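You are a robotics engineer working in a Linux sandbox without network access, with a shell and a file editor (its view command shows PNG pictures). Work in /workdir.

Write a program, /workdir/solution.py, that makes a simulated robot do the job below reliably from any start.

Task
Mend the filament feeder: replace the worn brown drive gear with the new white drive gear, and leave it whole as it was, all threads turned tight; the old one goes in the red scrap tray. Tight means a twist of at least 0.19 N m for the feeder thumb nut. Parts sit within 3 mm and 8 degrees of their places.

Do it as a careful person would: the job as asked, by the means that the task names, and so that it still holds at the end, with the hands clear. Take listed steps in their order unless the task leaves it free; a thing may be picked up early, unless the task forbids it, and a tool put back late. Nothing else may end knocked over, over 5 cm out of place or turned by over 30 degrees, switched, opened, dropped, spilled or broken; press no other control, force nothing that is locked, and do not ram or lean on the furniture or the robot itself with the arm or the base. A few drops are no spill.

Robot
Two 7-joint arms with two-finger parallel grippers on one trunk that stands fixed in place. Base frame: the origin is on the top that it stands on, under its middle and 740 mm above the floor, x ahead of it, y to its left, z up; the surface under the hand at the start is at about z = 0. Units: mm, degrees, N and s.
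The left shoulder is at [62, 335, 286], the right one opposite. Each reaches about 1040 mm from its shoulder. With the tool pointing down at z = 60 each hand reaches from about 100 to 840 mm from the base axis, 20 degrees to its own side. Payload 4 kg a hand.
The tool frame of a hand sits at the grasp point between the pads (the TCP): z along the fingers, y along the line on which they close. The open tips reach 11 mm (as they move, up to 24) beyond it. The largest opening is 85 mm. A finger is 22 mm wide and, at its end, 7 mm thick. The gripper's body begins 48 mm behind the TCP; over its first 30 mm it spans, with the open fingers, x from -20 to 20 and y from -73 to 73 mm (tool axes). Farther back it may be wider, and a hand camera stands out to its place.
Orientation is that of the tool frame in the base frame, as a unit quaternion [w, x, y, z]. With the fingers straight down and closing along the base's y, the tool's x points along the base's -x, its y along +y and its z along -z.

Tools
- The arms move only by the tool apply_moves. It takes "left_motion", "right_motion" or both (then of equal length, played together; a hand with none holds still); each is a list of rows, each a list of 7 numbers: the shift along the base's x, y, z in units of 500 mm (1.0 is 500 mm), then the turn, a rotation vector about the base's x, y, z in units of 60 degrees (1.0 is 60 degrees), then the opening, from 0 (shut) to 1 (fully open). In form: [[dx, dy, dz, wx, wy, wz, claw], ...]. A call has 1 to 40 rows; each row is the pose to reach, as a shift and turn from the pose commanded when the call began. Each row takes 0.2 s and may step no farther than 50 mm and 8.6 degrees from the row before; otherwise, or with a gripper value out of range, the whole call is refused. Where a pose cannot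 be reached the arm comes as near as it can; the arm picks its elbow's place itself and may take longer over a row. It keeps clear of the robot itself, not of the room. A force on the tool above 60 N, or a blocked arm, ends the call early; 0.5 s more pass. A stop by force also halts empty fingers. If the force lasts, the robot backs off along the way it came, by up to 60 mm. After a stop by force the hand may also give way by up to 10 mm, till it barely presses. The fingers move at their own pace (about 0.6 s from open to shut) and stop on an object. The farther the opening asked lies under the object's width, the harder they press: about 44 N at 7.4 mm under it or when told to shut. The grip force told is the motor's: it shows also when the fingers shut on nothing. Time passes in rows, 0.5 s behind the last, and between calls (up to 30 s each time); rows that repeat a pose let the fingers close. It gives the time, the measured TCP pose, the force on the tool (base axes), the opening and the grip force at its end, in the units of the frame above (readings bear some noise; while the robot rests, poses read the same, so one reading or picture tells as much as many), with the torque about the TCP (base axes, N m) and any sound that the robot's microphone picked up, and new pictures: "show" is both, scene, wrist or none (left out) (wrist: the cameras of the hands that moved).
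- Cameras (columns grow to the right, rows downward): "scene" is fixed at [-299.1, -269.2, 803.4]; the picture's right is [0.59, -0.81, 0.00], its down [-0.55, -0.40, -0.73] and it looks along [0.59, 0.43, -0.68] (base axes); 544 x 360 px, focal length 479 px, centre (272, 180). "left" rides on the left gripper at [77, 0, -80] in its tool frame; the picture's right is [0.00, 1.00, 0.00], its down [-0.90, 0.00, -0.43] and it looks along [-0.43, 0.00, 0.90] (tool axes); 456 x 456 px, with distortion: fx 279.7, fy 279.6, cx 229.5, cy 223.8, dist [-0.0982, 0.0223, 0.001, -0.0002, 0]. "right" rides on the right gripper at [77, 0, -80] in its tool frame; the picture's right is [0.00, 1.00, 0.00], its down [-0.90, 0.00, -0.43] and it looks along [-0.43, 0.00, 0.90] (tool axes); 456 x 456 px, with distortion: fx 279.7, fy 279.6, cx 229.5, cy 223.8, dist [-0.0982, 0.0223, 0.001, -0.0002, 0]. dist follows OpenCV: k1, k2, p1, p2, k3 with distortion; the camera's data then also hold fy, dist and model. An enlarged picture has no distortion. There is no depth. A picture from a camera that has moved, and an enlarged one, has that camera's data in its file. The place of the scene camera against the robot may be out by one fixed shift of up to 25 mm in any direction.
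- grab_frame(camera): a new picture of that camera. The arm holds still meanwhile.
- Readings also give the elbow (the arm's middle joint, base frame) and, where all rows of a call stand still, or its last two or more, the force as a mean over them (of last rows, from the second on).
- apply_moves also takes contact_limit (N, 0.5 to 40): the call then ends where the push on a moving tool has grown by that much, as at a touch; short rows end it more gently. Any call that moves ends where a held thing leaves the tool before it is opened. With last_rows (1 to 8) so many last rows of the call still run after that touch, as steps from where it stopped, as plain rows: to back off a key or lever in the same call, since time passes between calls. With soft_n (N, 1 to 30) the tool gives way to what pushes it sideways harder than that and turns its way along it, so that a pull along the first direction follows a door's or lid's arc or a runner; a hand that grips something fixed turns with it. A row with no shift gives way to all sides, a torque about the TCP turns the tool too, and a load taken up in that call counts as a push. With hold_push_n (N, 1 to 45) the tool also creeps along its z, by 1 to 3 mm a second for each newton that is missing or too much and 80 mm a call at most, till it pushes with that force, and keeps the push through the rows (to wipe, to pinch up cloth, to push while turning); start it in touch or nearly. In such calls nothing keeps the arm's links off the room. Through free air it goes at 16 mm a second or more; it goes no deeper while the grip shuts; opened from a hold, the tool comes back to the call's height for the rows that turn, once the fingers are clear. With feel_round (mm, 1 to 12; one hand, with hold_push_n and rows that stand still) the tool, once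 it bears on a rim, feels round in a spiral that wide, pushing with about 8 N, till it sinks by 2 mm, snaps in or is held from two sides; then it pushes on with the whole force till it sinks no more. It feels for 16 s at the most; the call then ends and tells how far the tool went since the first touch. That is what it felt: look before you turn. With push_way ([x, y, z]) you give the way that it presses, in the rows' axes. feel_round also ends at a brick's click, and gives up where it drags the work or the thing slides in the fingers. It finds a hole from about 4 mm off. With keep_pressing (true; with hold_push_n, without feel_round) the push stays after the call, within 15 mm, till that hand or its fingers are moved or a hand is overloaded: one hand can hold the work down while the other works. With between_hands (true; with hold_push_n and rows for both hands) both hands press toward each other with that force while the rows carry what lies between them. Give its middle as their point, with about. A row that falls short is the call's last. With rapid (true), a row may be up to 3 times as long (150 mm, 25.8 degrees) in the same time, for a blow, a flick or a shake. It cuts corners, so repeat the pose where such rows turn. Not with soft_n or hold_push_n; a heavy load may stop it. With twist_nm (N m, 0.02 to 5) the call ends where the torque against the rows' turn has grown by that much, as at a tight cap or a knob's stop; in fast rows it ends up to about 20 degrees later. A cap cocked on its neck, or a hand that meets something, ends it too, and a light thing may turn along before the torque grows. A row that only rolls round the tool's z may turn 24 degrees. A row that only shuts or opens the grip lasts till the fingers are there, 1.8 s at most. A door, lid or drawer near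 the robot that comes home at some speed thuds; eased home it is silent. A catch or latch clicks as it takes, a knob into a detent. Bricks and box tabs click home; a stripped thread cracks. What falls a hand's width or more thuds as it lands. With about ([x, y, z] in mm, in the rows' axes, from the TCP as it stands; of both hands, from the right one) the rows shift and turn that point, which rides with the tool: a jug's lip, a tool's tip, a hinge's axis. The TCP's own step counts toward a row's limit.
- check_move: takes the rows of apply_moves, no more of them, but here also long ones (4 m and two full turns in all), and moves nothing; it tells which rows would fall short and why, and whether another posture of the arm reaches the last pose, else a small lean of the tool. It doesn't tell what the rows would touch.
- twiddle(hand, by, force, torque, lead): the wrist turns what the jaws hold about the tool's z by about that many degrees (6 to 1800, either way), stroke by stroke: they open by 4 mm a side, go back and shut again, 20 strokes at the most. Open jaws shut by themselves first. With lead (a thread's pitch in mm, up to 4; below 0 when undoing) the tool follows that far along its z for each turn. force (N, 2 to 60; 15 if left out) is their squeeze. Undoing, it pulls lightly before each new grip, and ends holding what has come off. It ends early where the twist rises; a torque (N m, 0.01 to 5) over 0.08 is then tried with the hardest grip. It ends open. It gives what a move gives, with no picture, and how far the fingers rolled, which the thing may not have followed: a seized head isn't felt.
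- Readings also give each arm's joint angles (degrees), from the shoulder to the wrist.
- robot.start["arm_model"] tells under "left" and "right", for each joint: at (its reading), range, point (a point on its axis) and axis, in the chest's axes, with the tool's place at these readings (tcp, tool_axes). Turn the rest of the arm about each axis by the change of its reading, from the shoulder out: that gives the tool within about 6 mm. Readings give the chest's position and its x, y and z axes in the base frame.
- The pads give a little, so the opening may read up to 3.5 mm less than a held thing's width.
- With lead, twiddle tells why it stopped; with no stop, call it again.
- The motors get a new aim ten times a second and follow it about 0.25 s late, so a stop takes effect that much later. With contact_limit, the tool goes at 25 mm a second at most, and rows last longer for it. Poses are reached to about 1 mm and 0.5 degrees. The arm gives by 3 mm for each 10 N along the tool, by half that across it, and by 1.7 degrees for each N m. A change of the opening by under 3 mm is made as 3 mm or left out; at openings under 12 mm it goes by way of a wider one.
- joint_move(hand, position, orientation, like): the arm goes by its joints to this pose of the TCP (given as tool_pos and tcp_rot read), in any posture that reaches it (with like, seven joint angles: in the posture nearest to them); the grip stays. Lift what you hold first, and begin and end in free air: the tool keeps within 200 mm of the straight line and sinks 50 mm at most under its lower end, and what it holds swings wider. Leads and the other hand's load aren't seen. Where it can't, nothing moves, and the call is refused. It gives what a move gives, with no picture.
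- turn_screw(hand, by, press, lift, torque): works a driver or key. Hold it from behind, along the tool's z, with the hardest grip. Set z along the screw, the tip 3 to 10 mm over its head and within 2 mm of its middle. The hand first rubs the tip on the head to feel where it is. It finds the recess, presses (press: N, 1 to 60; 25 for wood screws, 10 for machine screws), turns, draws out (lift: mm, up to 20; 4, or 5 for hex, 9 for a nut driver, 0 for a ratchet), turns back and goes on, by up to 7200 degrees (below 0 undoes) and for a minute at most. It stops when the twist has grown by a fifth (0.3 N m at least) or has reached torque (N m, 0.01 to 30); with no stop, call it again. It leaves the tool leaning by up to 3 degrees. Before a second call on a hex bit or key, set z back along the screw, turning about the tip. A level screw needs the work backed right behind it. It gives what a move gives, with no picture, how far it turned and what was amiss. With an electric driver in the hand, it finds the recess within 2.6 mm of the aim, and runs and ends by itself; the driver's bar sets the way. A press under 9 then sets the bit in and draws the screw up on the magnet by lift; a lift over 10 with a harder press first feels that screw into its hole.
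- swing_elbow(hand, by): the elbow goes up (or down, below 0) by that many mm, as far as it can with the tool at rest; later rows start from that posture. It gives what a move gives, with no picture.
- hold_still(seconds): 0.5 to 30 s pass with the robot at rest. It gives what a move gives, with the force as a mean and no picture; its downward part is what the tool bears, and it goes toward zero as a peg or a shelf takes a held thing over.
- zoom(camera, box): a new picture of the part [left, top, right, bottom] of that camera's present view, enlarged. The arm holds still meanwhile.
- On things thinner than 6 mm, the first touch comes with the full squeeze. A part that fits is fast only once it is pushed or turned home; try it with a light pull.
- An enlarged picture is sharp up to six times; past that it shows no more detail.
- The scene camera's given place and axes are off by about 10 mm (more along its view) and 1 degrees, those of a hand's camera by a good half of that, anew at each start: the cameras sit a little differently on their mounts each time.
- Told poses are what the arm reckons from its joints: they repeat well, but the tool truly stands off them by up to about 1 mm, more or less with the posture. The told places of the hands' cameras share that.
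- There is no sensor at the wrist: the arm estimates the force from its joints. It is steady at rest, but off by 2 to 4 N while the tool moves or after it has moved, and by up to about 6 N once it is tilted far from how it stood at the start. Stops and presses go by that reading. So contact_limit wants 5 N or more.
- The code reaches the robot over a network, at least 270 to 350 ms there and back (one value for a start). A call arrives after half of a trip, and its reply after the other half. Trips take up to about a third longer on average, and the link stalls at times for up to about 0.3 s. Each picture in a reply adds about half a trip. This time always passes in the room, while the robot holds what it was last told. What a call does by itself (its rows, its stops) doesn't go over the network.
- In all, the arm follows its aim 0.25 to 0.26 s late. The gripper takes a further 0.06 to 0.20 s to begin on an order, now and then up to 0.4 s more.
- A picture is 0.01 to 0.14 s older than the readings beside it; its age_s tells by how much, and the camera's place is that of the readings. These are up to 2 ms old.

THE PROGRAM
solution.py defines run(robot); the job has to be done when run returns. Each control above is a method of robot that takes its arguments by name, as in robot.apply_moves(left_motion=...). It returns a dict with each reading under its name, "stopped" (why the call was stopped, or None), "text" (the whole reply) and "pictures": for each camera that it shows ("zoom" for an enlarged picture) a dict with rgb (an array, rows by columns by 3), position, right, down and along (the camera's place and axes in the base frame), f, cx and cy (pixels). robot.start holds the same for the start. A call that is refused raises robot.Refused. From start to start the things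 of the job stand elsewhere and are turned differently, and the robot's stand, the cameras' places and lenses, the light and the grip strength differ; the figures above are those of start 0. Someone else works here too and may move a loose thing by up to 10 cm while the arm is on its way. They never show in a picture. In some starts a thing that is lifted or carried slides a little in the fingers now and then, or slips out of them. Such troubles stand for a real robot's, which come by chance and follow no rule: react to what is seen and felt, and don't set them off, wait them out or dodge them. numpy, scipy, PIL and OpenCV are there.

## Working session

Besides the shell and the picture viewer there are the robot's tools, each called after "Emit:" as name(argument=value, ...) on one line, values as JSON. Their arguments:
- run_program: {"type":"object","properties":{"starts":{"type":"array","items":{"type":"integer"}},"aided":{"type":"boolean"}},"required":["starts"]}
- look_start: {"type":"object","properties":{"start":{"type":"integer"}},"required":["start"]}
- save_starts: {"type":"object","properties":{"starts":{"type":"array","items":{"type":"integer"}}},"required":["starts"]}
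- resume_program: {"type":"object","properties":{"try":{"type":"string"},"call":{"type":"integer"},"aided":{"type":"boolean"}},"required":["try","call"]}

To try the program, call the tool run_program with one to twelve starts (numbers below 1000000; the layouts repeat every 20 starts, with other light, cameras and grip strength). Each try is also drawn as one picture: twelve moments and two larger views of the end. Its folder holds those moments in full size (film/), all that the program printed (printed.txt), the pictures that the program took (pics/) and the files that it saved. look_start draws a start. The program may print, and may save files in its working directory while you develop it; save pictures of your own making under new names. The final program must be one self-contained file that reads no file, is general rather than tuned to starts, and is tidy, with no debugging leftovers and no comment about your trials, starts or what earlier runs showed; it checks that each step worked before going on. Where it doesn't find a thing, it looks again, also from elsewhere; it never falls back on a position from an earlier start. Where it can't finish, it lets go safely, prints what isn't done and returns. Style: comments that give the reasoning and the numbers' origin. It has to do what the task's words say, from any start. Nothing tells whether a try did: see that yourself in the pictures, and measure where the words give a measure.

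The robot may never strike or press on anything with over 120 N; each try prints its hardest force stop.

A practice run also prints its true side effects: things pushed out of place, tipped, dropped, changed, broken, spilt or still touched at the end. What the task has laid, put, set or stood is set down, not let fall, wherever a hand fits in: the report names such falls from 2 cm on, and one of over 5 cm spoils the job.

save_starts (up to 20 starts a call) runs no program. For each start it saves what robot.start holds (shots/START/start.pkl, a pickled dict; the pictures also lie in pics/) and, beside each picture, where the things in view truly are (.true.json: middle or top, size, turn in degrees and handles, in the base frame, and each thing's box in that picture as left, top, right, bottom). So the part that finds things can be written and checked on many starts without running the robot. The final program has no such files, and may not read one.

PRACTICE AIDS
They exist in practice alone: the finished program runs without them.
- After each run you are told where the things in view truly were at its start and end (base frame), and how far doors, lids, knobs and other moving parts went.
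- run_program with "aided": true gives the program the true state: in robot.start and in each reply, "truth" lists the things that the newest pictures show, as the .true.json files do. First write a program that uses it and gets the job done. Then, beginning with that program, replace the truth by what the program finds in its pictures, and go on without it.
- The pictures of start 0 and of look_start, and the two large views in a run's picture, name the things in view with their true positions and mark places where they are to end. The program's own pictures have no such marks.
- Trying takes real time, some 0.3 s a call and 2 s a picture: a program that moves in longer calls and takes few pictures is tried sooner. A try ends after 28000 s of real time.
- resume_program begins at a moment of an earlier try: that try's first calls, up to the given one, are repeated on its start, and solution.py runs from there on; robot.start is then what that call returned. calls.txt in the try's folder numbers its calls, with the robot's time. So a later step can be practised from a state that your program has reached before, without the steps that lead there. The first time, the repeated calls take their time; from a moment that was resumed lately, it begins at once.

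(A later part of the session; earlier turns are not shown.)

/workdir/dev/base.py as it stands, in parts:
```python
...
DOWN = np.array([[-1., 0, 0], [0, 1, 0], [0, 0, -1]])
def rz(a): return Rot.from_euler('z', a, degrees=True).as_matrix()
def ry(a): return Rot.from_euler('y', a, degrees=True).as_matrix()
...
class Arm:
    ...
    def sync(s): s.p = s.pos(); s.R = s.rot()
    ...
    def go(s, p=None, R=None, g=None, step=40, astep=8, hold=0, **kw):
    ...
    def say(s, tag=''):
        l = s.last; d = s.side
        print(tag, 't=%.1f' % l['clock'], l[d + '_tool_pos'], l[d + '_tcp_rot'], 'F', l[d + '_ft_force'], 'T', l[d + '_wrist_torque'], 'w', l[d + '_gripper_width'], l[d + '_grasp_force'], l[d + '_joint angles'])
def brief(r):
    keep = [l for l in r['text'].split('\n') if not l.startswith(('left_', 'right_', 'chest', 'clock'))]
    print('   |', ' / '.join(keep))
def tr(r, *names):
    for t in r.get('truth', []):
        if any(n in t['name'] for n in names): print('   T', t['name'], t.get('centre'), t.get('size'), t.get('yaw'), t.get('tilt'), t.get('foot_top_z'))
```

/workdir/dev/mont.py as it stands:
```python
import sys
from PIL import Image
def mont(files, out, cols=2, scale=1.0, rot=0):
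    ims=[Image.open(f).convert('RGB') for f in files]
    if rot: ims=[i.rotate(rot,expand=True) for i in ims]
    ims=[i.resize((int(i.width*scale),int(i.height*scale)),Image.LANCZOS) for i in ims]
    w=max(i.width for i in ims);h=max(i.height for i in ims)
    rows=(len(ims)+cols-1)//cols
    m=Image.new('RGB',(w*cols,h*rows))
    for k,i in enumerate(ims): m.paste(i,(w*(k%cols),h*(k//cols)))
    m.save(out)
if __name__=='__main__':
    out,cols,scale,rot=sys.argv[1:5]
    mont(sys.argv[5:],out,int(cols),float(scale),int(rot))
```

```bash
cd /workdir; cut -c1-400 runs/005_start0/printed.txt | head -24; cat runs/005_start0/calls.txt | tail -24 | tr '\n' ';'; ls runs/005_start0/pics | grep png | tr '\n' ' '
```

```text
{'stopped': None, 'text': 'right hand would fall short: row 1, 2 (row 1: the arm would meet the other arm; short by 11.0 mm and 0.0 degrees; no clear posture reaches the last pose from here; it does with the tool turned by [0.0, 15.0, 0.0] degrees about the base axes)', 'right hand would fall short': 'row 1, 2 (row 1: the arm would meet the other arm; short by 11.0 mm and 0.0 degrees; no clear pos
 t=261.9 [184.6, 200.1, 168.8] [0.001, 0.708, 0.707, -0.003] F [0.7, -1.7, 0.6] T [0.21, 0.08, 0.08] w 42.8 0.0 [63.6, 41.1, -23.9, 76.3, 16.9, 66.3, 0.8]
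 t=267.3 [184.7, 271.6, 169.3] [0.0, 1.0, 0.001, 0.001] F [0.5, -2.3, -0.7] T [0.18, 0.11, -0.02] w 42.8 0.0 [56.1, 61.8, -65.3, 56.9, 53.4, 87.2, -105.5]
   | right joints allow a turn about the tool's z of: [0.0, -120.0]
 t=270.1 [185.0, 271.7, 169.5] [-0.002, 0.827, -0.563, 0.002] F [0.4, -0.3, 0.7] T [-0.08, 0.06, 0.02] w 42.8 0.0 [55.5, 63.1, -68.8, 57.0, 56.6, 88.6, -175.4]
   | right joints allow a turn about the tool's z of: [0.0, -190.0]
nut t=272.4 [184.7, 271.9, 105.8] [-0.002, 0.828, -0.561, 0.002] F [-0.8, -1.0, 1.5] T [0.02, -0.23, 0.13] w 42.8 0.1 [56.0, 64.3, -59.5, 62.1, 52.8, 78.5, -175.4]
tw t=347.3 [184.8, 272.4, 108.0] [-0.002, 0.633, 0.774, 0.001] F [1.0, -1.3, 0.8] T [0.2, 0.23, 0.16] w 36.4 0.0 [60.4, 58.4, -43.0, 62.2, 37.5, 72.0, 1.7]
   | fingers rolled: -650.0 / strokes: 7
  yaw -78.55474600143837
   T feeder thumb nut [185.0, 272.0, 88.0] [25.0, 25.0, 14.0] -160.0 0 [81.0, 95.0]
   T feeder thumb nut [218.0, -80.0, 7.0] [25.0, 25.0, 14.0] -93.0 0 [0.0, 14.0]
tw t=416.7 [185.2, 272.8, 109.9] [-0.003, 0.635, 0.772, -0.006] F [-0.1, -1.6, 0.6] T [0.32, 0.04, 0.1] w 37.6 0.0 [66.2, 54.8, -27.1, 61.2, 22.8, 69.2, 9.8]
   | fingers rolled: -720.0 / strokes: 5
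  yaw -78.87612871326861
   T feeder thumb nut [185.0, 272.0, 90.0] [25.0, 25.0, 14.0] -159.0 0 [83.0, 97.0]
   T feeder thumb nut [218.0, -80.0, 7.0] [25.0, 25.0, 14.0] -93.0 0 [0.0, 14.0]
tw t=487.4 [185.3, 272.0, 111.7] [0.0, 0.635, 0.772, -0.005] F [0.0, -2.0, 0.4] T [0.22, 0.11, 0.09] w 37.2 0.1 [68.4, 53.7, -22.1, 61.5, 18.8, 68.5, 11.9]
   | fingers rolled: -720.0 / strokes: 5
  yaw -78.87584297896926
   T feeder thumb nut [185.0, 272.0, 92.0] [25.0, 25.0, 14.0] -157.0 0 [85.0, 99.0]
   T feeder thumb nut [218.0, -80.0, 7.0] [25.0, 25.0, 14.0] -93.0 0 [0.0, 14.0]
tw t=506.7 [184.9, 271.8, 117.5] [-0.001, 0.636, 0.772, -0.004] F [0.6, -2.0, -0.2] T [0.26, 0.11, 0.0] w 24.5 43.7 [68.5, 53.2, -21.8, 61.3, 18.1, 68.9, 12.2]
   | fingers rolled: -180.0 / strokes: 2 / stopped: it has come off its thread and is still held
40 267.3 s apply_moves;41 270.1 s apply_moves;42 272.4 s apply_moves;43 347.3 s twiddle;44 347.6 s grab_frame;45 416.7 s twiddle;46 417.0 s grab_frame;47 487.4 s twiddle;48 487.6 s grab_frame;49 506.7 s twiddle;50 507.0 s grab_frame;51 509.4 s apply_moves;52 511.9 s apply_moves;53 513.3 s apply_moves;54 515.8 s apply_moves;55 517.1 s apply_moves;56 518.7 s apply_moves;57 521.1 s apply_moves;58 521.5 s zoom;59 524.2 s apply_moves;60 526.3 s apply_moves;61 529.4 s apply_moves;62 530.5 s apply_moves;63 532.9 s apply_moves;050_right.png 054_right.png 059_right.png 062_right.png 065_right.png 067_right.png 068_right.png 074_right.png 075_right.png 076_zoom.png 078_right.png 079_right.png 081_right.png 081_scene.png 
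```

```bash
cd /workdir; cat >> dev/base.py <<'EOF'
def yawof(R):
    return math.degrees(math.atan2(-R[1,0], -R[0,0]))
def Y(a): return rz(a) @ DOWN
CAM = np.array([77., 0, -80])
def look(A, target, dist, a, tilt, zoomw=None, g=1.0):
    """camera at side a (as yaw), leaning tilt degrees from vertical"""
    Rm = rz(a) @ ry(25.5 - tilt) @ DOWN
    al = Rm @ np.array([-0.43, 0, 0.903])
    p = np.array(target) - dist * al - Rm @ CAM
    A.go(p, Rm, g=g); A.say('look')
    if zoomw: return A.r.zoom(camera=A.side, box=[228 - zoomw, 224 - zoomw, 228 + zoomw, 224 + zoomw])
EOF
cat > dev/e5.py <<'EOF'
def run(robot):
    R = Arm(robot, 'right'); R.g = 0
    robot.grab_frame(camera='right')
    R.go([400, -100, 170]); R.go([400, -100, 40])
    R.go([400, -100, 15], step=3, contact_limit=6); R.say('touch')
    R.go(g=0.7, hold=1)
    R.go([400, -100, 170], show='wrist'); tr(R.last, 'cover')
    R.go([300, 100, 220], Y(-180))
    look(R, [185, 200, 60], 220, -180, 0, 130)
    look(R, [185, 190, 60], 220, -180, 45, 70)
    R.go(R.p + [0, 0, 60])
    look(R, [185, 200, 60], 240, -230, 50, 70)
    look(R, [185, 200, 60], 260, -230, 65, 70)
    R.go(R.p + [0, 0, 100])
    look(R, [185, 200, 60], 220, -180, 0)
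    look(R, [273, 76, 16], 200, -180, 0, 60)
    look(R, [273, 76, 16], 220, -230, 55, 50)
    look(R, [273, 76, 16], 240, -230, 65, 45)
    R.go(R.p + [0, 0, 100])
    look(R, [300, -50, 10], 240, -200, 60, 60)
    R.go(R.p + [0, 0, 100])
EOF
cat dev/base.py dev/e5.py > solution.py
```

```text
(no output)
```

Emit:
resume_program(try="005_start0", call=63, aided=true)

```text
start 0: the program ran to its end; ended at 574 s after 28 calls; force stops 0; side effects: none; picture: runs/006_start0/film.png
truly, at the start (base frame, mm): new white drive gear middle [273.0, 76.0, 16.0], turned 160.0 degrees; orange gear cover middle [185.0, 200.0, 80.0], turned -90.0 degrees; feeder thumb nut middle [185.0, 272.0, 86.0], turned -90.0 degrees; feeder thumb nut middle [185.0, 128.0, 86.0], turned -90.0 degrees; yellow feed wheel middle [185.0, 220.0, 94.0], turned -90.0 degrees; worn brown drive gear middle [185.0, 180.0, 50.0], turned -90.0 degrees; red scrap tray inside top [300.0, -200.0, 4.0], turned -90.0 degrees; leaflet middle [496.0, 242.0, 133.0], turned -100.0 degrees; gear peg middle [180.0, 0.0, 9.0], turned -90.0 degrees; red scrap tray middle [300.0, -200.0, 14.0], turned -90.0 degrees
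truly, at the end (base frame, mm): steel pinion middle [185.0, 220.0, 46.0], turned -72.0 degrees; new white drive gear middle [273.0, 76.0, 16.0], turned 160.0 degrees; thrust bearing middle [185.0, 180.0, 70.0], turned -90.0 degrees; orange gear cover middle [400.0, -99.0, 6.0], turned -90.0 degrees; feeder thumb nut middle [300.0, -19.0, 7.0], turned 12.0 degrees; feeder thumb nut middle [218.0, -80.0, 7.0], turned -93.0 degrees; yellow feed wheel middle [300.0, -80.0, 10.0], turned -90.0 degrees; worn brown drive gear middle [185.0, 180.0, 50.0], turned -90.0 degrees; red scrap tray inside top [300.0, -200.0, 4.0], turned -90.0 degrees; red scrap tray middle [300.0, -200.0, 14.0], turned -90.0 degrees; gear peg middle [180.0, 0.0, 9.0], turned -90.0 degrees; leaflet middle [496.0, 242.0, 133.0], turned -100.0 degrees
STOP stopped in row 9 (right hand): the force on the tool changed by as much as was asked; the commanded pose now lies on the row's line, as far along as the tool got
touch t=540.1 [400.3, -98.9, 23.2] [0.002, 0.709, 0.705, 0.001] F [0.3, -0.4, 0.5] T [0.06, 0.1, 0.08] w 40.0 43.7 [-0.5, 54.9, -55.2, 112.0, 62.2, 49.8, -0.1]
   T orange gear cover [400.0, -99.0, 6.0] [168.0, 40.0, 12.0] -90.0 0 [0.0, 12.0]
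look t=548.6 [149.2, 199.0, 174.7] [-0.003, 0.976, 0.002, 0.22] F [-1.0, -1.1, -0.7] T [-0.11, -0.21, 0.15] w 84.8 0.0 [77.5, 42.0, -30.2, 82.2, 47.1, 73.1, -121.3]
look t=551.1 [240.4, 189.8, 166.5] [-0.003, 0.985, 0.0, -0.17] F [0.5, -2.2, 0.4] T [0.2, 0.07, -0.06] w 84.8 0.1 [40.3, 54.5, -48.4, 65.9, 18.9, 77.4, -80.4]
look t=555.2 [237.3, 137.3, 173.3] [-0.091, 0.885, -0.413, -0.194] F [0.1, -2.5, 1.6] T [0.21, -0.07, -0.01] w 84.8 0.0 [26.2, 37.3, -44.4, 98.5, 3.4, 43.0, -114.3]
look t=556.8 [265.0, 104.0, 157.5] [-0.145, 0.854, -0.395, -0.307] F [-0.4, -1.9, 2.7] T [0.0, -0.02, -0.1] w 84.8 0.0 [6.0, 47.7, -55.7, 104.9, -2.6, 36.5, -95.9]
look t=561.8 [149.7, 199.9, 175.9] [-0.001, 0.975, 0.002, 0.221] F [0.9, -1.1, -0.3] T [0.02, 0.11, 0.02] w 84.8 0.1 [76.8, 42.5, -31.8, 81.6, 48.1, 74.3, -121.6]
look t=563.6 [237.4, 75.2, 110.8] [-0.003, 0.976, 0.002, 0.219] F [0.5, -0.4, -1.8] T [-0.08, -0.07, 0.06] w 84.8 0.0 [63.5, 35.3, -28.6, 111.5, 57.0, 51.9, -129.9]
look t=566.8 [320.3, 18.8, 110.4] [-0.109, 0.877, -0.406, -0.233] F [-0.3, -1.7, 0.1] T [0.14, -0.05, 0.03] w 84.8 0.1 [-0.9, 48.1, -53.4, 107.4, 11.0, 39.1, -99.3]
look t=568.4 [341.7, -7.0, 105.4] [-0.146, 0.853, -0.395, -0.309] F [0.0, -2.6, 1.4] T [0.18, 0.04, 0.06] w 84.8 0.1 [-12.5, 57.9, -59.1, 105.3, 10.5, 42.8, -89.9]
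look t=572.1 [393.1, -85.0, 108.0] [-0.053, 0.94, -0.165, -0.295] F [0.8, -2.3, 1.7] T [0.26, 0.08, 0.0] w 84.8 0.1 [-9.9, 62.6, -60.2, 85.8, 21.6, 75.2, -68.9]
```

```bash
cd /workdir; P=runs/006_start0/pics; ls $P | grep png | tr '\n' ' '; python3 dev/mont.py pics/a.png 4 1.0 180 $(ls $P/*zoom.png); tail -25 runs/006_start0/calls.txt | tr '\n' ';'
```

```text
083_right.png 083_scene.png 084_right.png 089_right.png 092_zoom.png 094_zoom.png 097_zoom.png 099_zoom.png 104_zoom.png 106_zoom.png 108_zoom.png 111_zoom.png 67 540.1 s apply_moves;68 541.8 s apply_moves;69 543.4 s apply_moves;70 546.7 s apply_moves;71 548.6 s apply_moves;72 548.9 s zoom;73 551.1 s apply_moves;74 551.4 s zoom;75 552.8 s apply_moves;76 555.2 s apply_moves;77 555.5 s zoom;78 556.8 s apply_moves;79 557.1 s zoom;80 558.8 s apply_moves;81 561.8 s apply_moves;82 563.6 s apply_moves;83 563.9 s zoom;84 566.8 s apply_moves;85 567.1 s zoom;86 568.4 s apply_moves;87 568.7 s zoom;88 570.4 s apply_moves;89 572.1 s apply_moves;90 572.4 s zoom;91 573.9 s apply_moves;
```

View /workdir/pics/a.png

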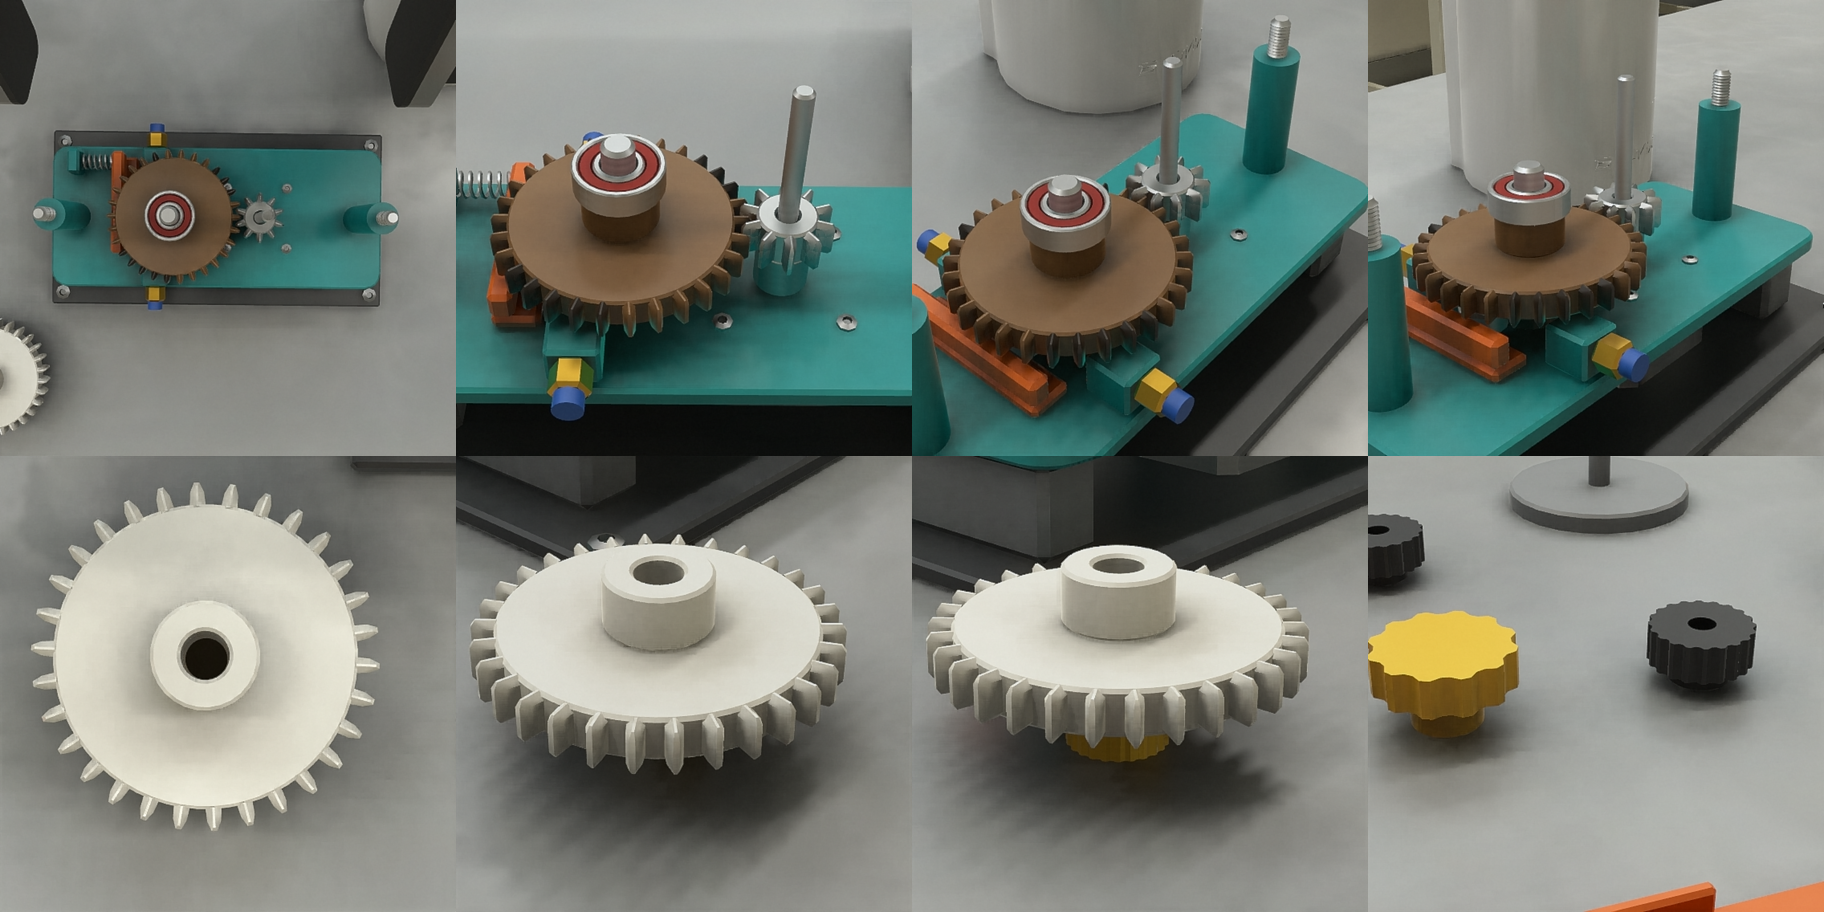

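```bash
cd /workdir; cat > dev/e6.py <<'EOF'
def setdown(R, xy, z0, z1, g):
    R.go([*xy, 150]); R.go([*xy, z0])
    R.go([*xy, z1], step=3, contact_limit=6); R.say('touch')
    R.go(g=g, hold=1)
    R.go([*xy, 150], show='wrist')
def zh(robot): return robot.zoom(camera='right', box=[150, 190, 310, 350])
def run(robot):
    R = Arm(robot, 'right'); R.g = 1
    R.go([250, 100, 200], Y(-135))
    R.go([185, 180, 150], Y(-90), g=0.5)
    R.go([185, 180, 91.5], step=15); R.say('bearing')
    R.go(g=0, hold=1); R.say('grip'); zh(robot)
    R.go([185, 180, 115], step=3, contact_limit=15); R.say('lift'); R.go([185, 180, 150]); tr(zh(robot), 'bearing')
    setdown(R, [380, 10], 45, 15, 0.5); tr(R.last, 'bearing')
    R.go([185, 180, 150], g=0.45)
    R.go([185, 180, 82], step=15); R.say('hub')
    R.go(g=0, hold=1); R.say('grip'); zh(robot)
    R.go([185, 180, 135], step=3, contact_limit=15); R.say('lift'); R.go([185, 180, 160]); tr(zh(robot), 'gear', 'pinion')
    setdown(R, [300, -200], 65, 40, 0.45); tr(R.last, 'worn')
    R.go([185, 180, 170], Y(-180), g=1)
    look(R, [185, 190, 60], 220, -180, 0, 90)
    look(R, [185, 190, 60], 220, -180, 45, 70)
    R.go([273, 76, 150], Y(-90), g=0.45); zh(robot)
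    R.go([273, 76, 48], step=15); R.say('hub'); zh(robot)
    R.go(g=0, hold=1); R.say('grip'); zh(robot)
    R.go([273, 76, 160]); R.go([185, 180, 160]); R.go([185, 180, 131]); R.say('over'); tr(robot.zoom(camera='right', box=[100, 120, 360, 380]), 'new', 'pinion')
EOF
cat dev/base.py dev/e6.py > solution.py
```

```text
(no output)
```

Emit:
resume_program(try="006_start0", call=91, aided=true)

```text
start 0: the program ran to its end; ended at 641 s after 40 calls; force stops 0; side effects: fe gear is still touched; picture: runs/007_start0/film.png
truly, at the start (base frame, mm): new white drive gear middle [273.0, 76.0, 16.0], turned 160.0 degrees; orange gear cover middle [185.0, 200.0, 80.0], turned -90.0 degrees; feeder thumb nut middle [185.0, 272.0, 86.0], turned -90.0 degrees; feeder thumb nut middle [185.0, 128.0, 86.0], turned -90.0 degrees; yellow feed wheel middle [185.0, 220.0, 94.0], turned -90.0 degrees; worn brown drive gear middle [185.0, 180.0, 50.0], turned -90.0 degrees; red scrap tray inside top [300.0, -200.0, 4.0], turned -90.0 degrees; leaflet middle [496.0, 242.0, 133.0], turned -100.0 degrees; gear peg middle [180.0, 0.0, 9.0], turned -90.0 degrees; red scrap tray middle [300.0, -200.0, 14.0], turned -90.0 degrees
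truly, at the end (base frame, mm): steel pinion middle [185.0, 220.0, 46.0], turned -72.0 degrees; new white drive gear middle [185.0, 180.0, 99.0], turned 160.0 degrees; thrust bearing middle [380.0, 11.0, 4.0], turned -91.0 degrees; orange gear cover middle [400.0, -99.0, 6.0], turned -90.0 degrees; feeder thumb nut middle [300.0, -19.0, 7.0], turned 12.0 degrees; feeder thumb nut middle [218.0, -80.0, 7.0], turned -93.0 degrees; yellow feed wheel middle [300.0, -80.0, 10.0], turned -90.0 degrees; worn brown drive gear middle [300.0, -201.0, 20.0], turned -90.0 degrees; red scrap tray inside top [300.0, -200.0, 4.0], turned -90.0 degrees; gear peg middle [180.0, 0.0, 9.0], turned -90.0 degrees; leaflet middle [496.0, 242.0, 133.0], turned -100.0 degrees; red scrap tray middle [300.0, -200.0, 14.0], turned -90.0 degrees
touch t=592.0 [379.6, 10.6, 26.0] [0.001, 0.707, 0.707, 0.0] F [0.5, -2.0, 1.4] T [0.23, 0.13, 0.01] w 21.9 44.0 [10.1, 66.8, -68.4, 100.5, 69.2, 66.3, -11.6]
   T thrust bearing [380.0, 11.0, 4.0] [22.0, 22.0, 7.0] -91.0 0 [0.0, 7.0]
hub t=601.0 [185.6, 180.5, 82.5] [0.001, 0.707, 0.707, 0.0] F [0.3, -1.6, 0.5] T [0.26, 0.03, 0.17] w 38.8 0.0 [43.7, 63.0, -67.8, 85.8, 60.0, 72.5, -29.3]
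grip t=602.6 [185.2, 180.5, 82.2] [0.001, 0.707, 0.707, -0.001] F [-0.7, -1.6, 0.4] T [0.25, 0.11, 0.08] w 18.9 43.3 [43.7, 63.1, -67.8, 85.8, 60.0, 72.5, -29.3]
lift t=607.4 [185.4, 180.0, 135.1] [0.002, 0.707, 0.707, -0.001] F [0.1, -2.4, -2.1] T [0.26, 0.06, 0.12] w 18.9 44.6 [43.1, 59.1, -70.9, 82.8, 56.2, 77.8, -26.9]
   T steel pinion [185.0, 220.0, 46.0] [24.0, 23.0, 23.0] -72.0 0 [34.0, 57.0]
   T new white drive gear [273.0, 76.0, 16.0] [64.0, 63.0, 32.0] 160.0 0 [0.0, 32.0]
   T orange gear cover [400.0, -99.0, 6.0] [168.0, 40.0, 12.0] -90.0 0 [0.0, 12.0]
   T worn brown drive gear [185.0, 179.0, 128.0] [64.0, 63.0, 32.0] -90.0 0 [112.0, 144.0]
   T gear peg [180.0, 0.0, 9.0] [60.0, 60.0, 18.0] -90.0 0 [0.0, 18.0]
STOP stopped in row 7 (right hand): the force on the tool changed by as much as was asked; the commanded pose now lies on the row's line, as far along as the tool got
touch t=615.4 [300.3, -200.5, 52.3] [0.001, 0.707, 0.707, 0.0] F [0.2, -1.8, 0.9] T [0.2, 0.22, 0.1] w 18.9 44.0 [-20.1, 59.5, -79.8, 136.1, 74.2, 62.0, -19.2]
   T worn brown drive gear [300.0, -201.0, 20.0] [64.0, 63.0, 32.0] -90.0 0 [4.0, 36.0]
look t=623.5 [150.2, 190.3, 174.7] [0.0, 0.975, -0.002, 0.222] F [1.1, -0.8, -0.8] T [-0.07, 0.21, 0.27] w 84.8 0.0 [72.7, 43.8, -39.4, 83.5, 52.6, 76.9, -125.9]
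look t=625.9 [241.6, 190.9, 166.1] [-0.003, 0.986, 0.0, -0.169] F [-0.2, -2.1, -0.1] T [0.22, 0.11, 0.12] w 84.8 0.1 [37.8, 57.8, -57.2, 65.4, 26.6, 79.4, -85.3]
hub t=632.2 [272.3, 76.4, 47.8] [0.0, 0.706, 0.708, 0.0] F [1.1, -0.8, -0.3] T [0.0, 0.26, 0.13] w 38.4 0.2 [25.4, 61.9, -66.8, 101.7, 64.2, 64.2, -25.1]
grip t=634.0 [272.7, 76.2, 48.5] [0.0, 0.707, 0.707, 0.0] F [1.5, -0.8, 0.0] T [-0.01, 0.27, 0.13] w 18.9 44.2 [25.3, 61.8, -66.9, 101.7, 64.2, 64.2, -25.1]
over t=639.9 [185.0, 179.6, 130.6] [0.0, 0.706, 0.708, 0.0] F [0.8, -2.5, -0.6] T [0.26, 0.18, 0.03] w 18.9 43.9 [43.2, 58.9, -69.8, 83.4, 55.7, 76.5, -26.7]
   T steel pinion [185.0, 220.0, 46.0] [24.0, 23.0, 23.0] -72.0 0 [34.0, 57.0]
   T new white drive gear [185.0, 180.0, 98.0] [64.0, 63.0, 32.0] 160.0 0 [82.0, 115.0]
```

```bash
cd /workdir; P=runs/007_start0/pics; cut -c1-200 runs/007_start0/printed.txt | head -12;  python3 dev/mont.py pics/a.png 5 0.8 0 $(ls $P/*zoom.png); tail -2 runs/007_start0/calls.txt | tr '\n' ';'
```

```text
bearing t=580.5 [184.4, 180.0, 91.2] [-0.001, 0.707, 0.707, 0.0] F [0.9, -1.8, 0.6] T [0.26, 0.15, 0.15] w 42.3 0.1 [43.1, 62.9, -69.5, 85.8, 60.1, 73.7, -29.6]
grip t=582.0 [184.7, 179.8, 91.8] [-0.001, 0.707, 0.707, 0.0] F [1.2, -1.6, 0.0] T [0.25, 0.05, 0.17] w 21.9 43.8 [43.1, 62.8, -69.5, 85.8, 60.1, 73.7, -29.6]
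STOP stopped in row 5 (right hand): the force on the tool changed by as much as was asked; the commanded pose now lies on the row's line, as far along as the tool got
lift t=584.3 [185.0, 179.3, 96.8] [-0.002, 0.708, 0.706, 0.001] F [0.9, -4.0, 3.1] T [0.29, -0.02, 0.08] w 21.9 43.8 [43.0, 62.1, -69.4, 85.7, 59.4, 73.8, -29.2]
   T thrust bearing [185.0, 180.0, 125.0] [22.0, 22.0, 7.0] -91.0 1 [121.0, 128.0]
STOP stopped in row 8 (right hand): the force on the tool changed by as much as was asked; the commanded pose now lies on the row's line, as far along as the tool got
touch t=592.0 [379.6, 10.6, 26.0] [0.001, 0.707, 0.707, 0.0] F [0.5, -2.0, 1.4] T [0.23, 0.13, 0.01] w 21.9 44.0 [10.1, 66.8, -68.4, 100.5, 69.2, 66.3, -11.6]
   T thrust bearing [380.0, 11.0, 4.0] [22.0, 22.0, 7.0] -91.0 0 [0.0, 7.0]
hub t=601.0 [185.6, 180.5, 82.5] [0.001, 0.707, 0.707, 0.0] F [0.3, -1.6, 0.5] T [0.26, 0.03, 0.17] w 38.8 0.0 [43.7, 63.0, -67.8, 85.8, 60.0, 72.5, -29.3]
grip t=602.6 [185.2, 180.5, 82.2] [0.001, 0.707, 0.707, -0.001] F [-0.7, -1.6, 0.4] T [0.25, 0.11, 0.08] w 18.9 43.3 [43.7, 63.1, -67.8, 85.8, 60.0, 72.5, -29.3]
lift t=607.4 [185.4, 180.0, 135.1] [0.002, 0.707, 0.707, -0.001] F [0.1, -2.4, -2.1] T [0.26, 0.06, 0.12] w 18.9 44.6 [43.1, 59.1, -70.9, 82.8, 56.2, 77.8, -26.9]
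   T steel pinion [185.0, 220.0, 46.0] [24.0, 23.0, 23.0] -72.0 0 [34.0, 57.0]
130 639.9 s apply_moves;131 640.2 s zoom;
```

View /workdir/pics/a.png

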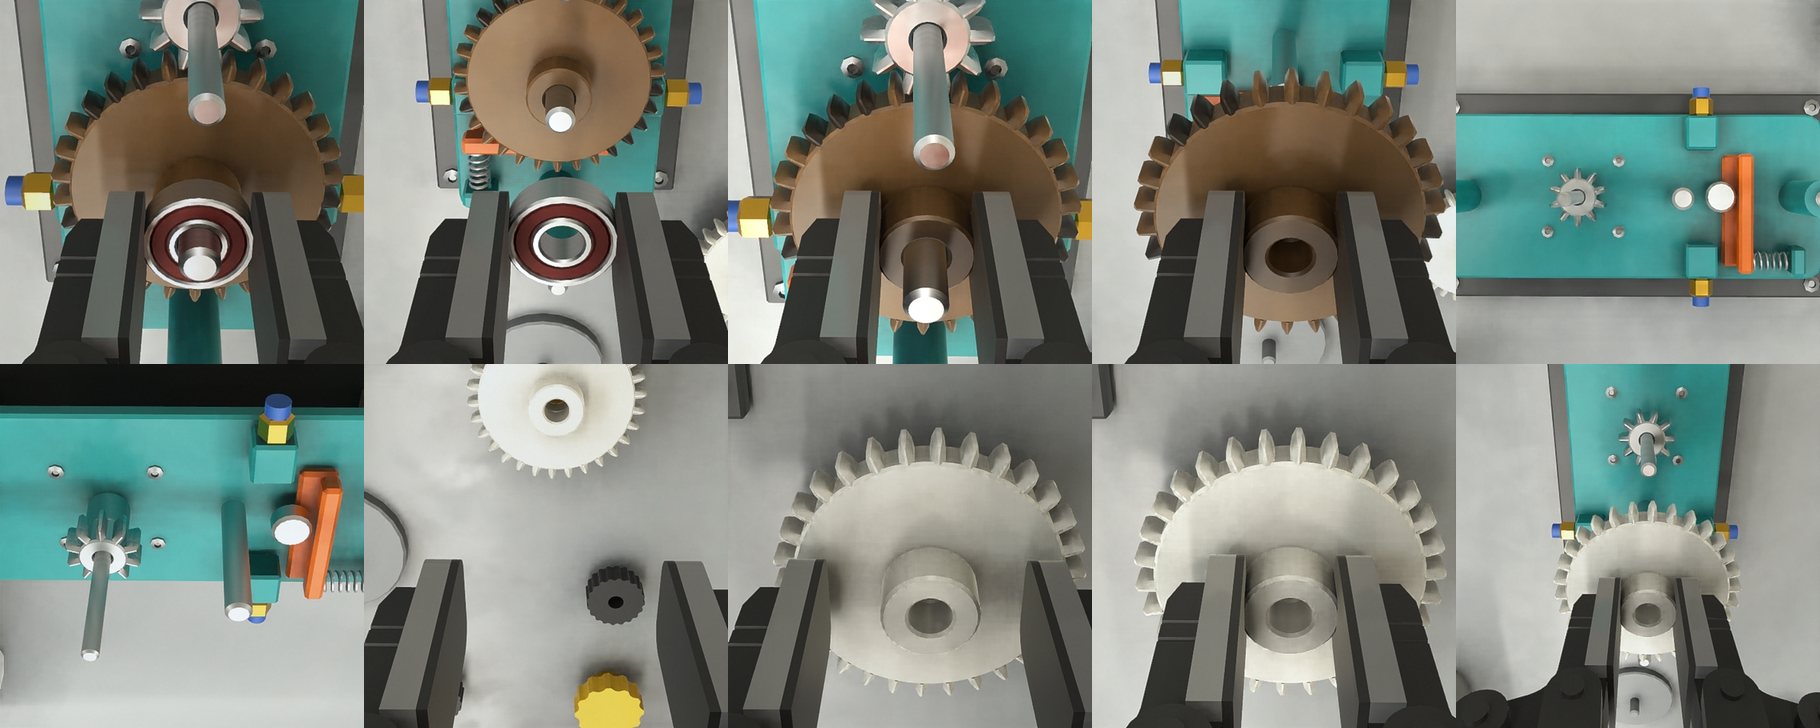

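```bash
cd /workdir; cat > dev/e7.py <<'EOF'
def zh(robot): return robot.zoom(camera='right', box=[150, 190, 310, 350])
def run(robot):
    R = Arm(robot, 'right'); R.g = 0
    R.go([185, 180, 78], step=3, contact_limit=8); R.say('gear down'); tr(zh(robot), 'new', 'pinion')
    R.go(hold=3, hold_push_n=10); R.sync(); R.say('push'); brief(R.last); tr(zh(robot), 'new', 'pinion')
    R.go(g=0.45, hold=1); R.go([185, 180, 150], show='wrist'); tr(R.last, 'new', 'pinion')
    R.go([380, 10.6, 150], g=0.5); R.go([380, 10.6, 26.5], step=20); R.go(g=0, hold=1); R.say('bearing')
    R.go([380, 10.6, 150]); R.go([185, 180, 150]); R.go([185, 180, 108]);  tr(zh(robot), 'bear')
    R.go([185, 180, 88], step=3, contact_limit=6); R.say('bearing down'); tr(zh(robot), 'bear')
    for f in (10, 20, 30, 40):
        R.go(hold=6, hold_push_n=f); R.sync(); R.say('push %d' % f); brief(R.last); tr(robot.grab_frame(camera='right'), 'bear')
    R.go(R.p + [0, 0, 5]); R.say('relax')
    R.go(g=0.5, hold=1); R.go([185, 180, 150], show='wrist'); tr(R.last, 'bear')
    R.go([400.3, -99, 150], g=0.7); R.go([400.3, -99, 24], step=20); R.go(g=0, hold=1); R.say('cover')
    R.go([400.3, -99, 150]); R.go([185, 199, 150]); R.go([185, 199, 128], show='wrist'); tr(R.last, 'cover')
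    R.go([185, 199, 90], step=3, contact_limit=8); R.say('cover down'); tr(robot.grab_frame(camera='right'), 'cover')
    R.go(g=0.7, hold=1); R.go([185, 200, 170], show='wrist'); tr(R.last, 'cover')
    R.go([300, -19, 150], g=0.5); R.go([300, -19, 28], step=20); R.go(g=0, hold=1); R.say('nut'); zh(robot)
    R.go([300, -19, 150]); R.go([185, 272, 150]); R.go([185, 272, 122]); tr(zh(robot), 'nut')
    R.go([185, 272, 108], step=3, contact_limit=6); R.say('nut down'); tr(zh(robot), 'nut')
EOF
cat dev/base.py dev/e7.py > solution.py
```

```text
(no output)
```

Emit:
resume_program(try="007_start0", call=131, aided=true)

```text
start 0: the program ran to its end; ended at 713 s after 46 calls; force stops 0; side effects: fe nut0 is still touched; picture: runs/008_start0/film.png
truly, at the start (base frame, mm): new white drive gear middle [273.0, 76.0, 16.0], turned 160.0 degrees; orange gear cover middle [185.0, 200.0, 80.0], turned -90.0 degrees; feeder thumb nut middle [185.0, 272.0, 86.0], turned -90.0 degrees; feeder thumb nut middle [185.0, 128.0, 86.0], turned -90.0 degrees; yellow feed wheel middle [185.0, 220.0, 94.0], turned -90.0 degrees; worn brown drive gear middle [185.0, 180.0, 50.0], turned -90.0 degrees; red scrap tray inside top [300.0, -200.0, 4.0], turned -90.0 degrees; leaflet middle [496.0, 242.0, 133.0], turned -100.0 degrees; gear peg middle [180.0, 0.0, 9.0], turned -90.0 degrees; red scrap tray middle [300.0, -200.0, 14.0], turned -90.0 degrees
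truly, at the end (base frame, mm): new white drive gear middle [185.0, 180.0, 50.0], turned 160.0 degrees; orange gear cover middle [185.0, 199.0, 80.0], turned -90.0 degrees; feeder thumb nut middle [185.0, 272.0, 92.0], turned 12.0 degrees; feeder thumb nut middle [218.0, -80.0, 7.0], turned -93.0 degrees; yellow feed wheel middle [300.0, -80.0, 10.0], turned -90.0 degrees; worn brown drive gear middle [300.0, -201.0, 20.0], turned -90.0 degrees; red scrap tray inside top [300.0, -200.0, 4.0], turned -90.0 degrees; gear peg middle [180.0, 0.0, 9.0], turned -90.0 degrees; leaflet middle [496.0, 242.0, 133.0], turned -100.0 degrees
, 74.0] [22.0, 22.0, 7.0] -91.0 0 [70.0, 77.0]
push 30 t=672.9 [184.9, 183.6, 80.7] [-0.002, 0.706, 0.708, 0.004] F [-0.6, -5.2, 22.9] T [0.19, 0.1, -0.06] w 21.6 43.4 [44.4, 61.6, -65.2, 86.1, 58.4, 69.9, -28.4]
   | right joints allow a turn about the tool's z of: [220.0, -210.0]
   T thrust bearing [185.0, 180.0, 70.0] [22.0, 22.0, 7.0] -91.0 0 [66.0, 73.0]
push 40 t=675.6 [184.9, 183.5, 80.0] [-0.002, 0.706, 0.708, 0.004] F [-0.8, -10.9, 38.9] T [0.04, 0.19, -0.09] w 21.6 43.6 [44.5, 61.6, -64.9, 86.0, 58.3, 69.9, -28.3]
   | right joints allow a turn about the tool's z of: [220.0, -210.0]
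   T thrust bearing [185.0, 180.0, 69.0] [22.0, 22.0, 7.0] -91.0 0 [66.0, 73.0]
relax t=677.0 [184.9, 183.5, 80.0] [-0.002, 0.706, 0.708, 0.004] F [-0.9, -8.2, 31.4] T [0.08, 0.13, -0.06] w 21.6 44.3 [44.5, 61.6, -64.9, 86.0, 58.2, 69.8, -28.3]
   T thrust bearing [185.0, 180.0, 70.0] [22.0, 22.0, 7.0] -91.0 0 [66.0, 73.0]
cover t=687.6 [400.7, -100.9, 20.7] [0.001, 0.705, 0.709, 0.001] F [-4.6, -11.6, 46.7] T [0.35, 0.6, 0.19] w 50.3 23.8 [-5.4, 62.9, -66.4, 112.0, 70.6, 60.0, -5.3]
   T orange gear cover [185.0, 198.0, 92.0] [168.0, 40.0, 12.0] -90.0 0 [86.0, 98.0]
STOP stopped in row 6 (right hand): the force on the tool changed by as much as was asked; the commanded pose now lies on the row's line, as far along as the tool got
cover down t=695.3 [184.8, 198.0, 96.4] [-0.001, 0.706, 0.708, 0.001] F [0.3, -1.8, 1.2] T [0.18, 0.12, 0.13] w 40.0 42.4 [46.2, 60.9, -64.4, 81.6, 55.8, 72.3, -25.5]
   T orange gear cover [185.0, 199.0, 80.0] [168.0, 40.0, 12.0] -90.0 0 [74.0, 86.0]
   T orange gear cover [185.0, 199.0, 80.0] [168.0, 40.0, 12.0] -90.0 0 [74.0, 86.0]
nut t=704.6 [300.0, -20.4, 27.6] [-0.001, 0.706, 0.708, 0.001] F [0.9, -1.9, 0.5] T [0.18, 0.18, 0.02] w 24.5 43.5 [12.9, 58.3, -63.3, 115.6, 67.9, 55.0, -23.6]
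   T feeder thumb nut [185.0, 272.0, 101.0] [25.0, 25.0, 14.0] 12.0 0 [94.0, 108.0]
   T feeder thumb nut [218.0, -80.0, 7.0] [25.0, 25.0, 14.0] -93.0 0 [0.0, 14.0]
STOP stopped in row 5 (right hand): the force on the tool changed by as much as was asked; the commanded pose now lies on the row's line, as far along as the tool got
nut down t=712.5 [185.1, 270.6, 112.4] [-0.001, 0.706, 0.708, 0.001] F [0.5, -2.1, 1.6] T [0.23, 0.11, 0.2] w 24.5 43.3 [55.1, 64.9, -62.7, 61.9, 54.8, 80.3, -17.7]
   T feeder thumb nut [185.0, 272.0, 92.0] [25.0, 25.0, 14.0] 12.0 0 [85.0, 99.0]
   T feeder thumb nut [218.0, -80.0, 7.0] [25.0, 25.0, 14.0] -93.0 0 [0.0, 14.0]
```

```bash
cd /workdir; cut -c1-150 runs/008_start0/printed.txt | head -30; tail -2 runs/008_start0/calls.txt | tr '\n' ';'
```

```text
STOP stopped in row 18 (right hand): the force on the tool changed by as much as was asked; the commanded pose now lies on the row's line, as far alon
gear down t=645.0 [185.1, 179.7, 82.5] [0.0, 0.707, 0.707, 0.0] F [-0.3, -3.0, 1.3] T [0.3, 0.01, 0.04] w 18.9 43.7 [43.7, 62.5, -67.1, 86.1, 59.4, 71
   T steel pinion [185.0, 220.0, 46.0] [24.0, 23.0, 23.0] -71.0 0 [34.0, 57.0]
   T new white drive gear [185.0, 180.0, 50.0] [64.0, 63.0, 32.0] 160.0 0 [34.0, 66.0]
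push t=647.0 [185.1, 179.8, 82.5] [-0.001, 0.706, 0.708, -0.001] F [-1.3, -7.6, 11.1] T [0.29, 0.06, 0.04] w 18.9 44.0 [43.7, 62.5, -67.1, 86.1, 59.3,
   | right joints allow a turn about the tool's z of: [220.0, -210.0]
   T steel pinion [185.0, 220.0, 46.0] [24.0, 23.0, 23.0] -71.0 0 [34.0, 57.0]
   T new white drive gear [185.0, 180.0, 50.0] [64.0, 63.0, 32.0] 160.0 0 [34.0, 66.0]
   T steel pinion [185.0, 220.0, 46.0] [24.0, 23.0, 23.0] -71.0 0 [34.0, 57.0]
   T new white drive gear [185.0, 180.0, 50.0] [64.0, 63.0, 32.0] 160.0 0 [34.0, 66.0]
bearing t=657.4 [379.4, 13.0, 24.1] [-0.001, 0.706, 0.708, 0.001] F [-1.1, -1.7, 5.4] T [0.18, 0.05, -0.03] w 21.9 44.0 [10.6, 66.1, -67.0, 100.4, 68.
   T thrust bearing [186.0, 179.0, 83.0] [22.0, 22.0, 7.0] -91.0 0 [79.0, 86.0]
STOP stopped in row 4 (right hand): the force on the tool changed by as much as was asked; the commanded pose now lies on the row's line, as far along
bearing down t=665.0 [185.0, 182.2, 100.2] [-0.001, 0.707, 0.707, 0.001] F [0.3, -1.0, -0.7] T [0.2, 0.01, -0.02] w 21.9 43.6 [43.9, 60.6, -67.0, 84.9
   T thrust bearing [185.0, 180.0, 80.0] [22.0, 22.0, 7.0] -91.0 0 [76.0, 83.0]
push 10 t=667.7 [185.1, 181.9, 99.3] [-0.002, 0.706, 0.708, 0.002] F [-0.3, -3.9, 10.7] T [0.14, 0.08, -0.03] w 21.9 43.9 [43.9, 60.5, -66.7, 85.2, 57
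   | right joints allow a turn about the tool's z of: [220.0, -210.0]
   T thrust bearing [185.0, 180.0, 79.0] [22.0, 22.0, 7.0] -91.0 0 [75.0, 82.0]
push 20 t=670.3 [184.8, 182.0, 94.6] [-0.001, 0.706, 0.708, 0.002] F [0.1, -6.0, 17.3] T [0.04, 0.13, 0.01] w 21.9 44.2 [44.1, 60.8, -66.3, 85.4, 57.4
   | right joints allow a turn about the tool's z of: [220.0, -210.0]
   T thrust bearing [185.0, 180.0, 74.0] [22.0, 22.0, 7.0] -91.0 0 [70.0, 77.0]
push 30 t=672.9 [184.9, 183.6, 80.7] [-0.002, 0.706, 0.708, 0.004] F [-0.6, -5.2, 22.9] T [0.19, 0.1, -0.06] w 21.6 43.4 [44.4, 61.6, -65.2, 86.1, 58.
   | right joints allow a turn about the tool's z of: [220.0, -210.0]
   T thrust bearing [185.0, 180.0, 70.0] [22.0, 22.0, 7.0] -91.0 0 [66.0, 73.0]
push 40 t=675.6 [184.9, 183.5, 80.0] [-0.002, 0.706, 0.708, 0.004] F [-0.8, -10.9, 38.9] T [0.04, 0.19, -0.09] w 21.6 43.6 [44.5, 61.6, -64.9, 86.0, 5
   | right joints allow a turn about the tool's z of: [220.0, -210.0]
   T thrust bearing [185.0, 180.0, 69.0] [22.0, 22.0, 7.0] -91.0 0 [66.0, 73.0]
relax t=677.0 [184.9, 183.5, 80.0] [-0.002, 0.706, 0.708, 0.004] F [-0.9, -8.2, 31.4] T [0.08, 0.13, -0.06] w 21.6 44.3 [44.5, 61.6, -64.9, 86.0, 58.2
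   T thrust bearing [185.0, 180.0, 70.0] [22.0, 22.0, 7.0] -91.0 0 [66.0, 73.0]
cover t=687.6 [400.7, -100.9, 20.7] [0.001, 0.705, 0.709, 0.001] F [-4.6, -11.6, 46.7] T [0.35, 0.6, 0.19] w 50.3 23.8 [-5.4, 62.9, -66.4, 112.0, 70.6
176 712.5 s apply_moves;177 712.8 s zoom;
```

```bash
cd /workdir; cat > dev/e8.py <<'EOF'
def zh(robot): return robot.zoom(camera='right', box=[150, 190, 310, 350])
def doup(robot, R, n=5):
    for k in range(n):
        r = robot.twiddle(hand='right', by=1800, force=15, lead=1.0, torque=0.3)
        R.last = r; R.sync(); R.say('tw'); brief(r); print('  yaw', yawof(R.R))
        q = robot.grab_frame(camera='right'); tr(q, 'nut')
        if r['stopped'] or 'stopped' in r['text']: break
def run(robot):
    R = Arm(robot, 'right'); R.g = 0
    doup(robot, R)
    R.g = 0.5
    R.go(R.p + [0, 0, 50], show='wrist'); tr(R.last, 'nut', 'cover'); R.sync()
    R.go([300, -80, 150], Y(-90), g=0.6); R.go([300, -80, 31], step=20); R.go(g=0, hold=1); R.say('wheel'); zh(robot)
    R.go([300, -80, 150]); R.go([185, 220, 150]); R.go([185, 220, 135]); tr(zh(robot), 'wheel')
    R.go([185, 220, 110], step=3, contact_limit=6); R.say('wheel down'); tr(zh(robot), 'wheel')
    for f in (8, 12, 16, 20):
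        R.go(hold=8, hold_push_n=f); R.say('push %d' % f); brief(R.last); tr(robot.grab_frame(camera='right'), 'wheel')
    R.go(g=0.6, hold=1); R.say('open'); R.sync()
    R.go([185, 220, 150], show='wrist'); R.say('up'); tr(R.last, 'wheel'); R.sync()
    R.go([185, 220, 140], g=0.1); R.go([185, 220, 120], step=3, contact_limit=6); R.say('top')
    for f in (20, 30, 45):
        R.go(hold=8, hold_push_n=f); R.say('push %d' % f); brief(R.last); tr(robot.grab_frame(camera='right'), 'wheel')
    R.go(R.p + [0, 0, 40], show='wrist'); R.say('up'); tr(R.last, 'wheel'); R.sync()
EOF
cat dev/base.py dev/e8.py > solution.py
```

```text
(no output)
```

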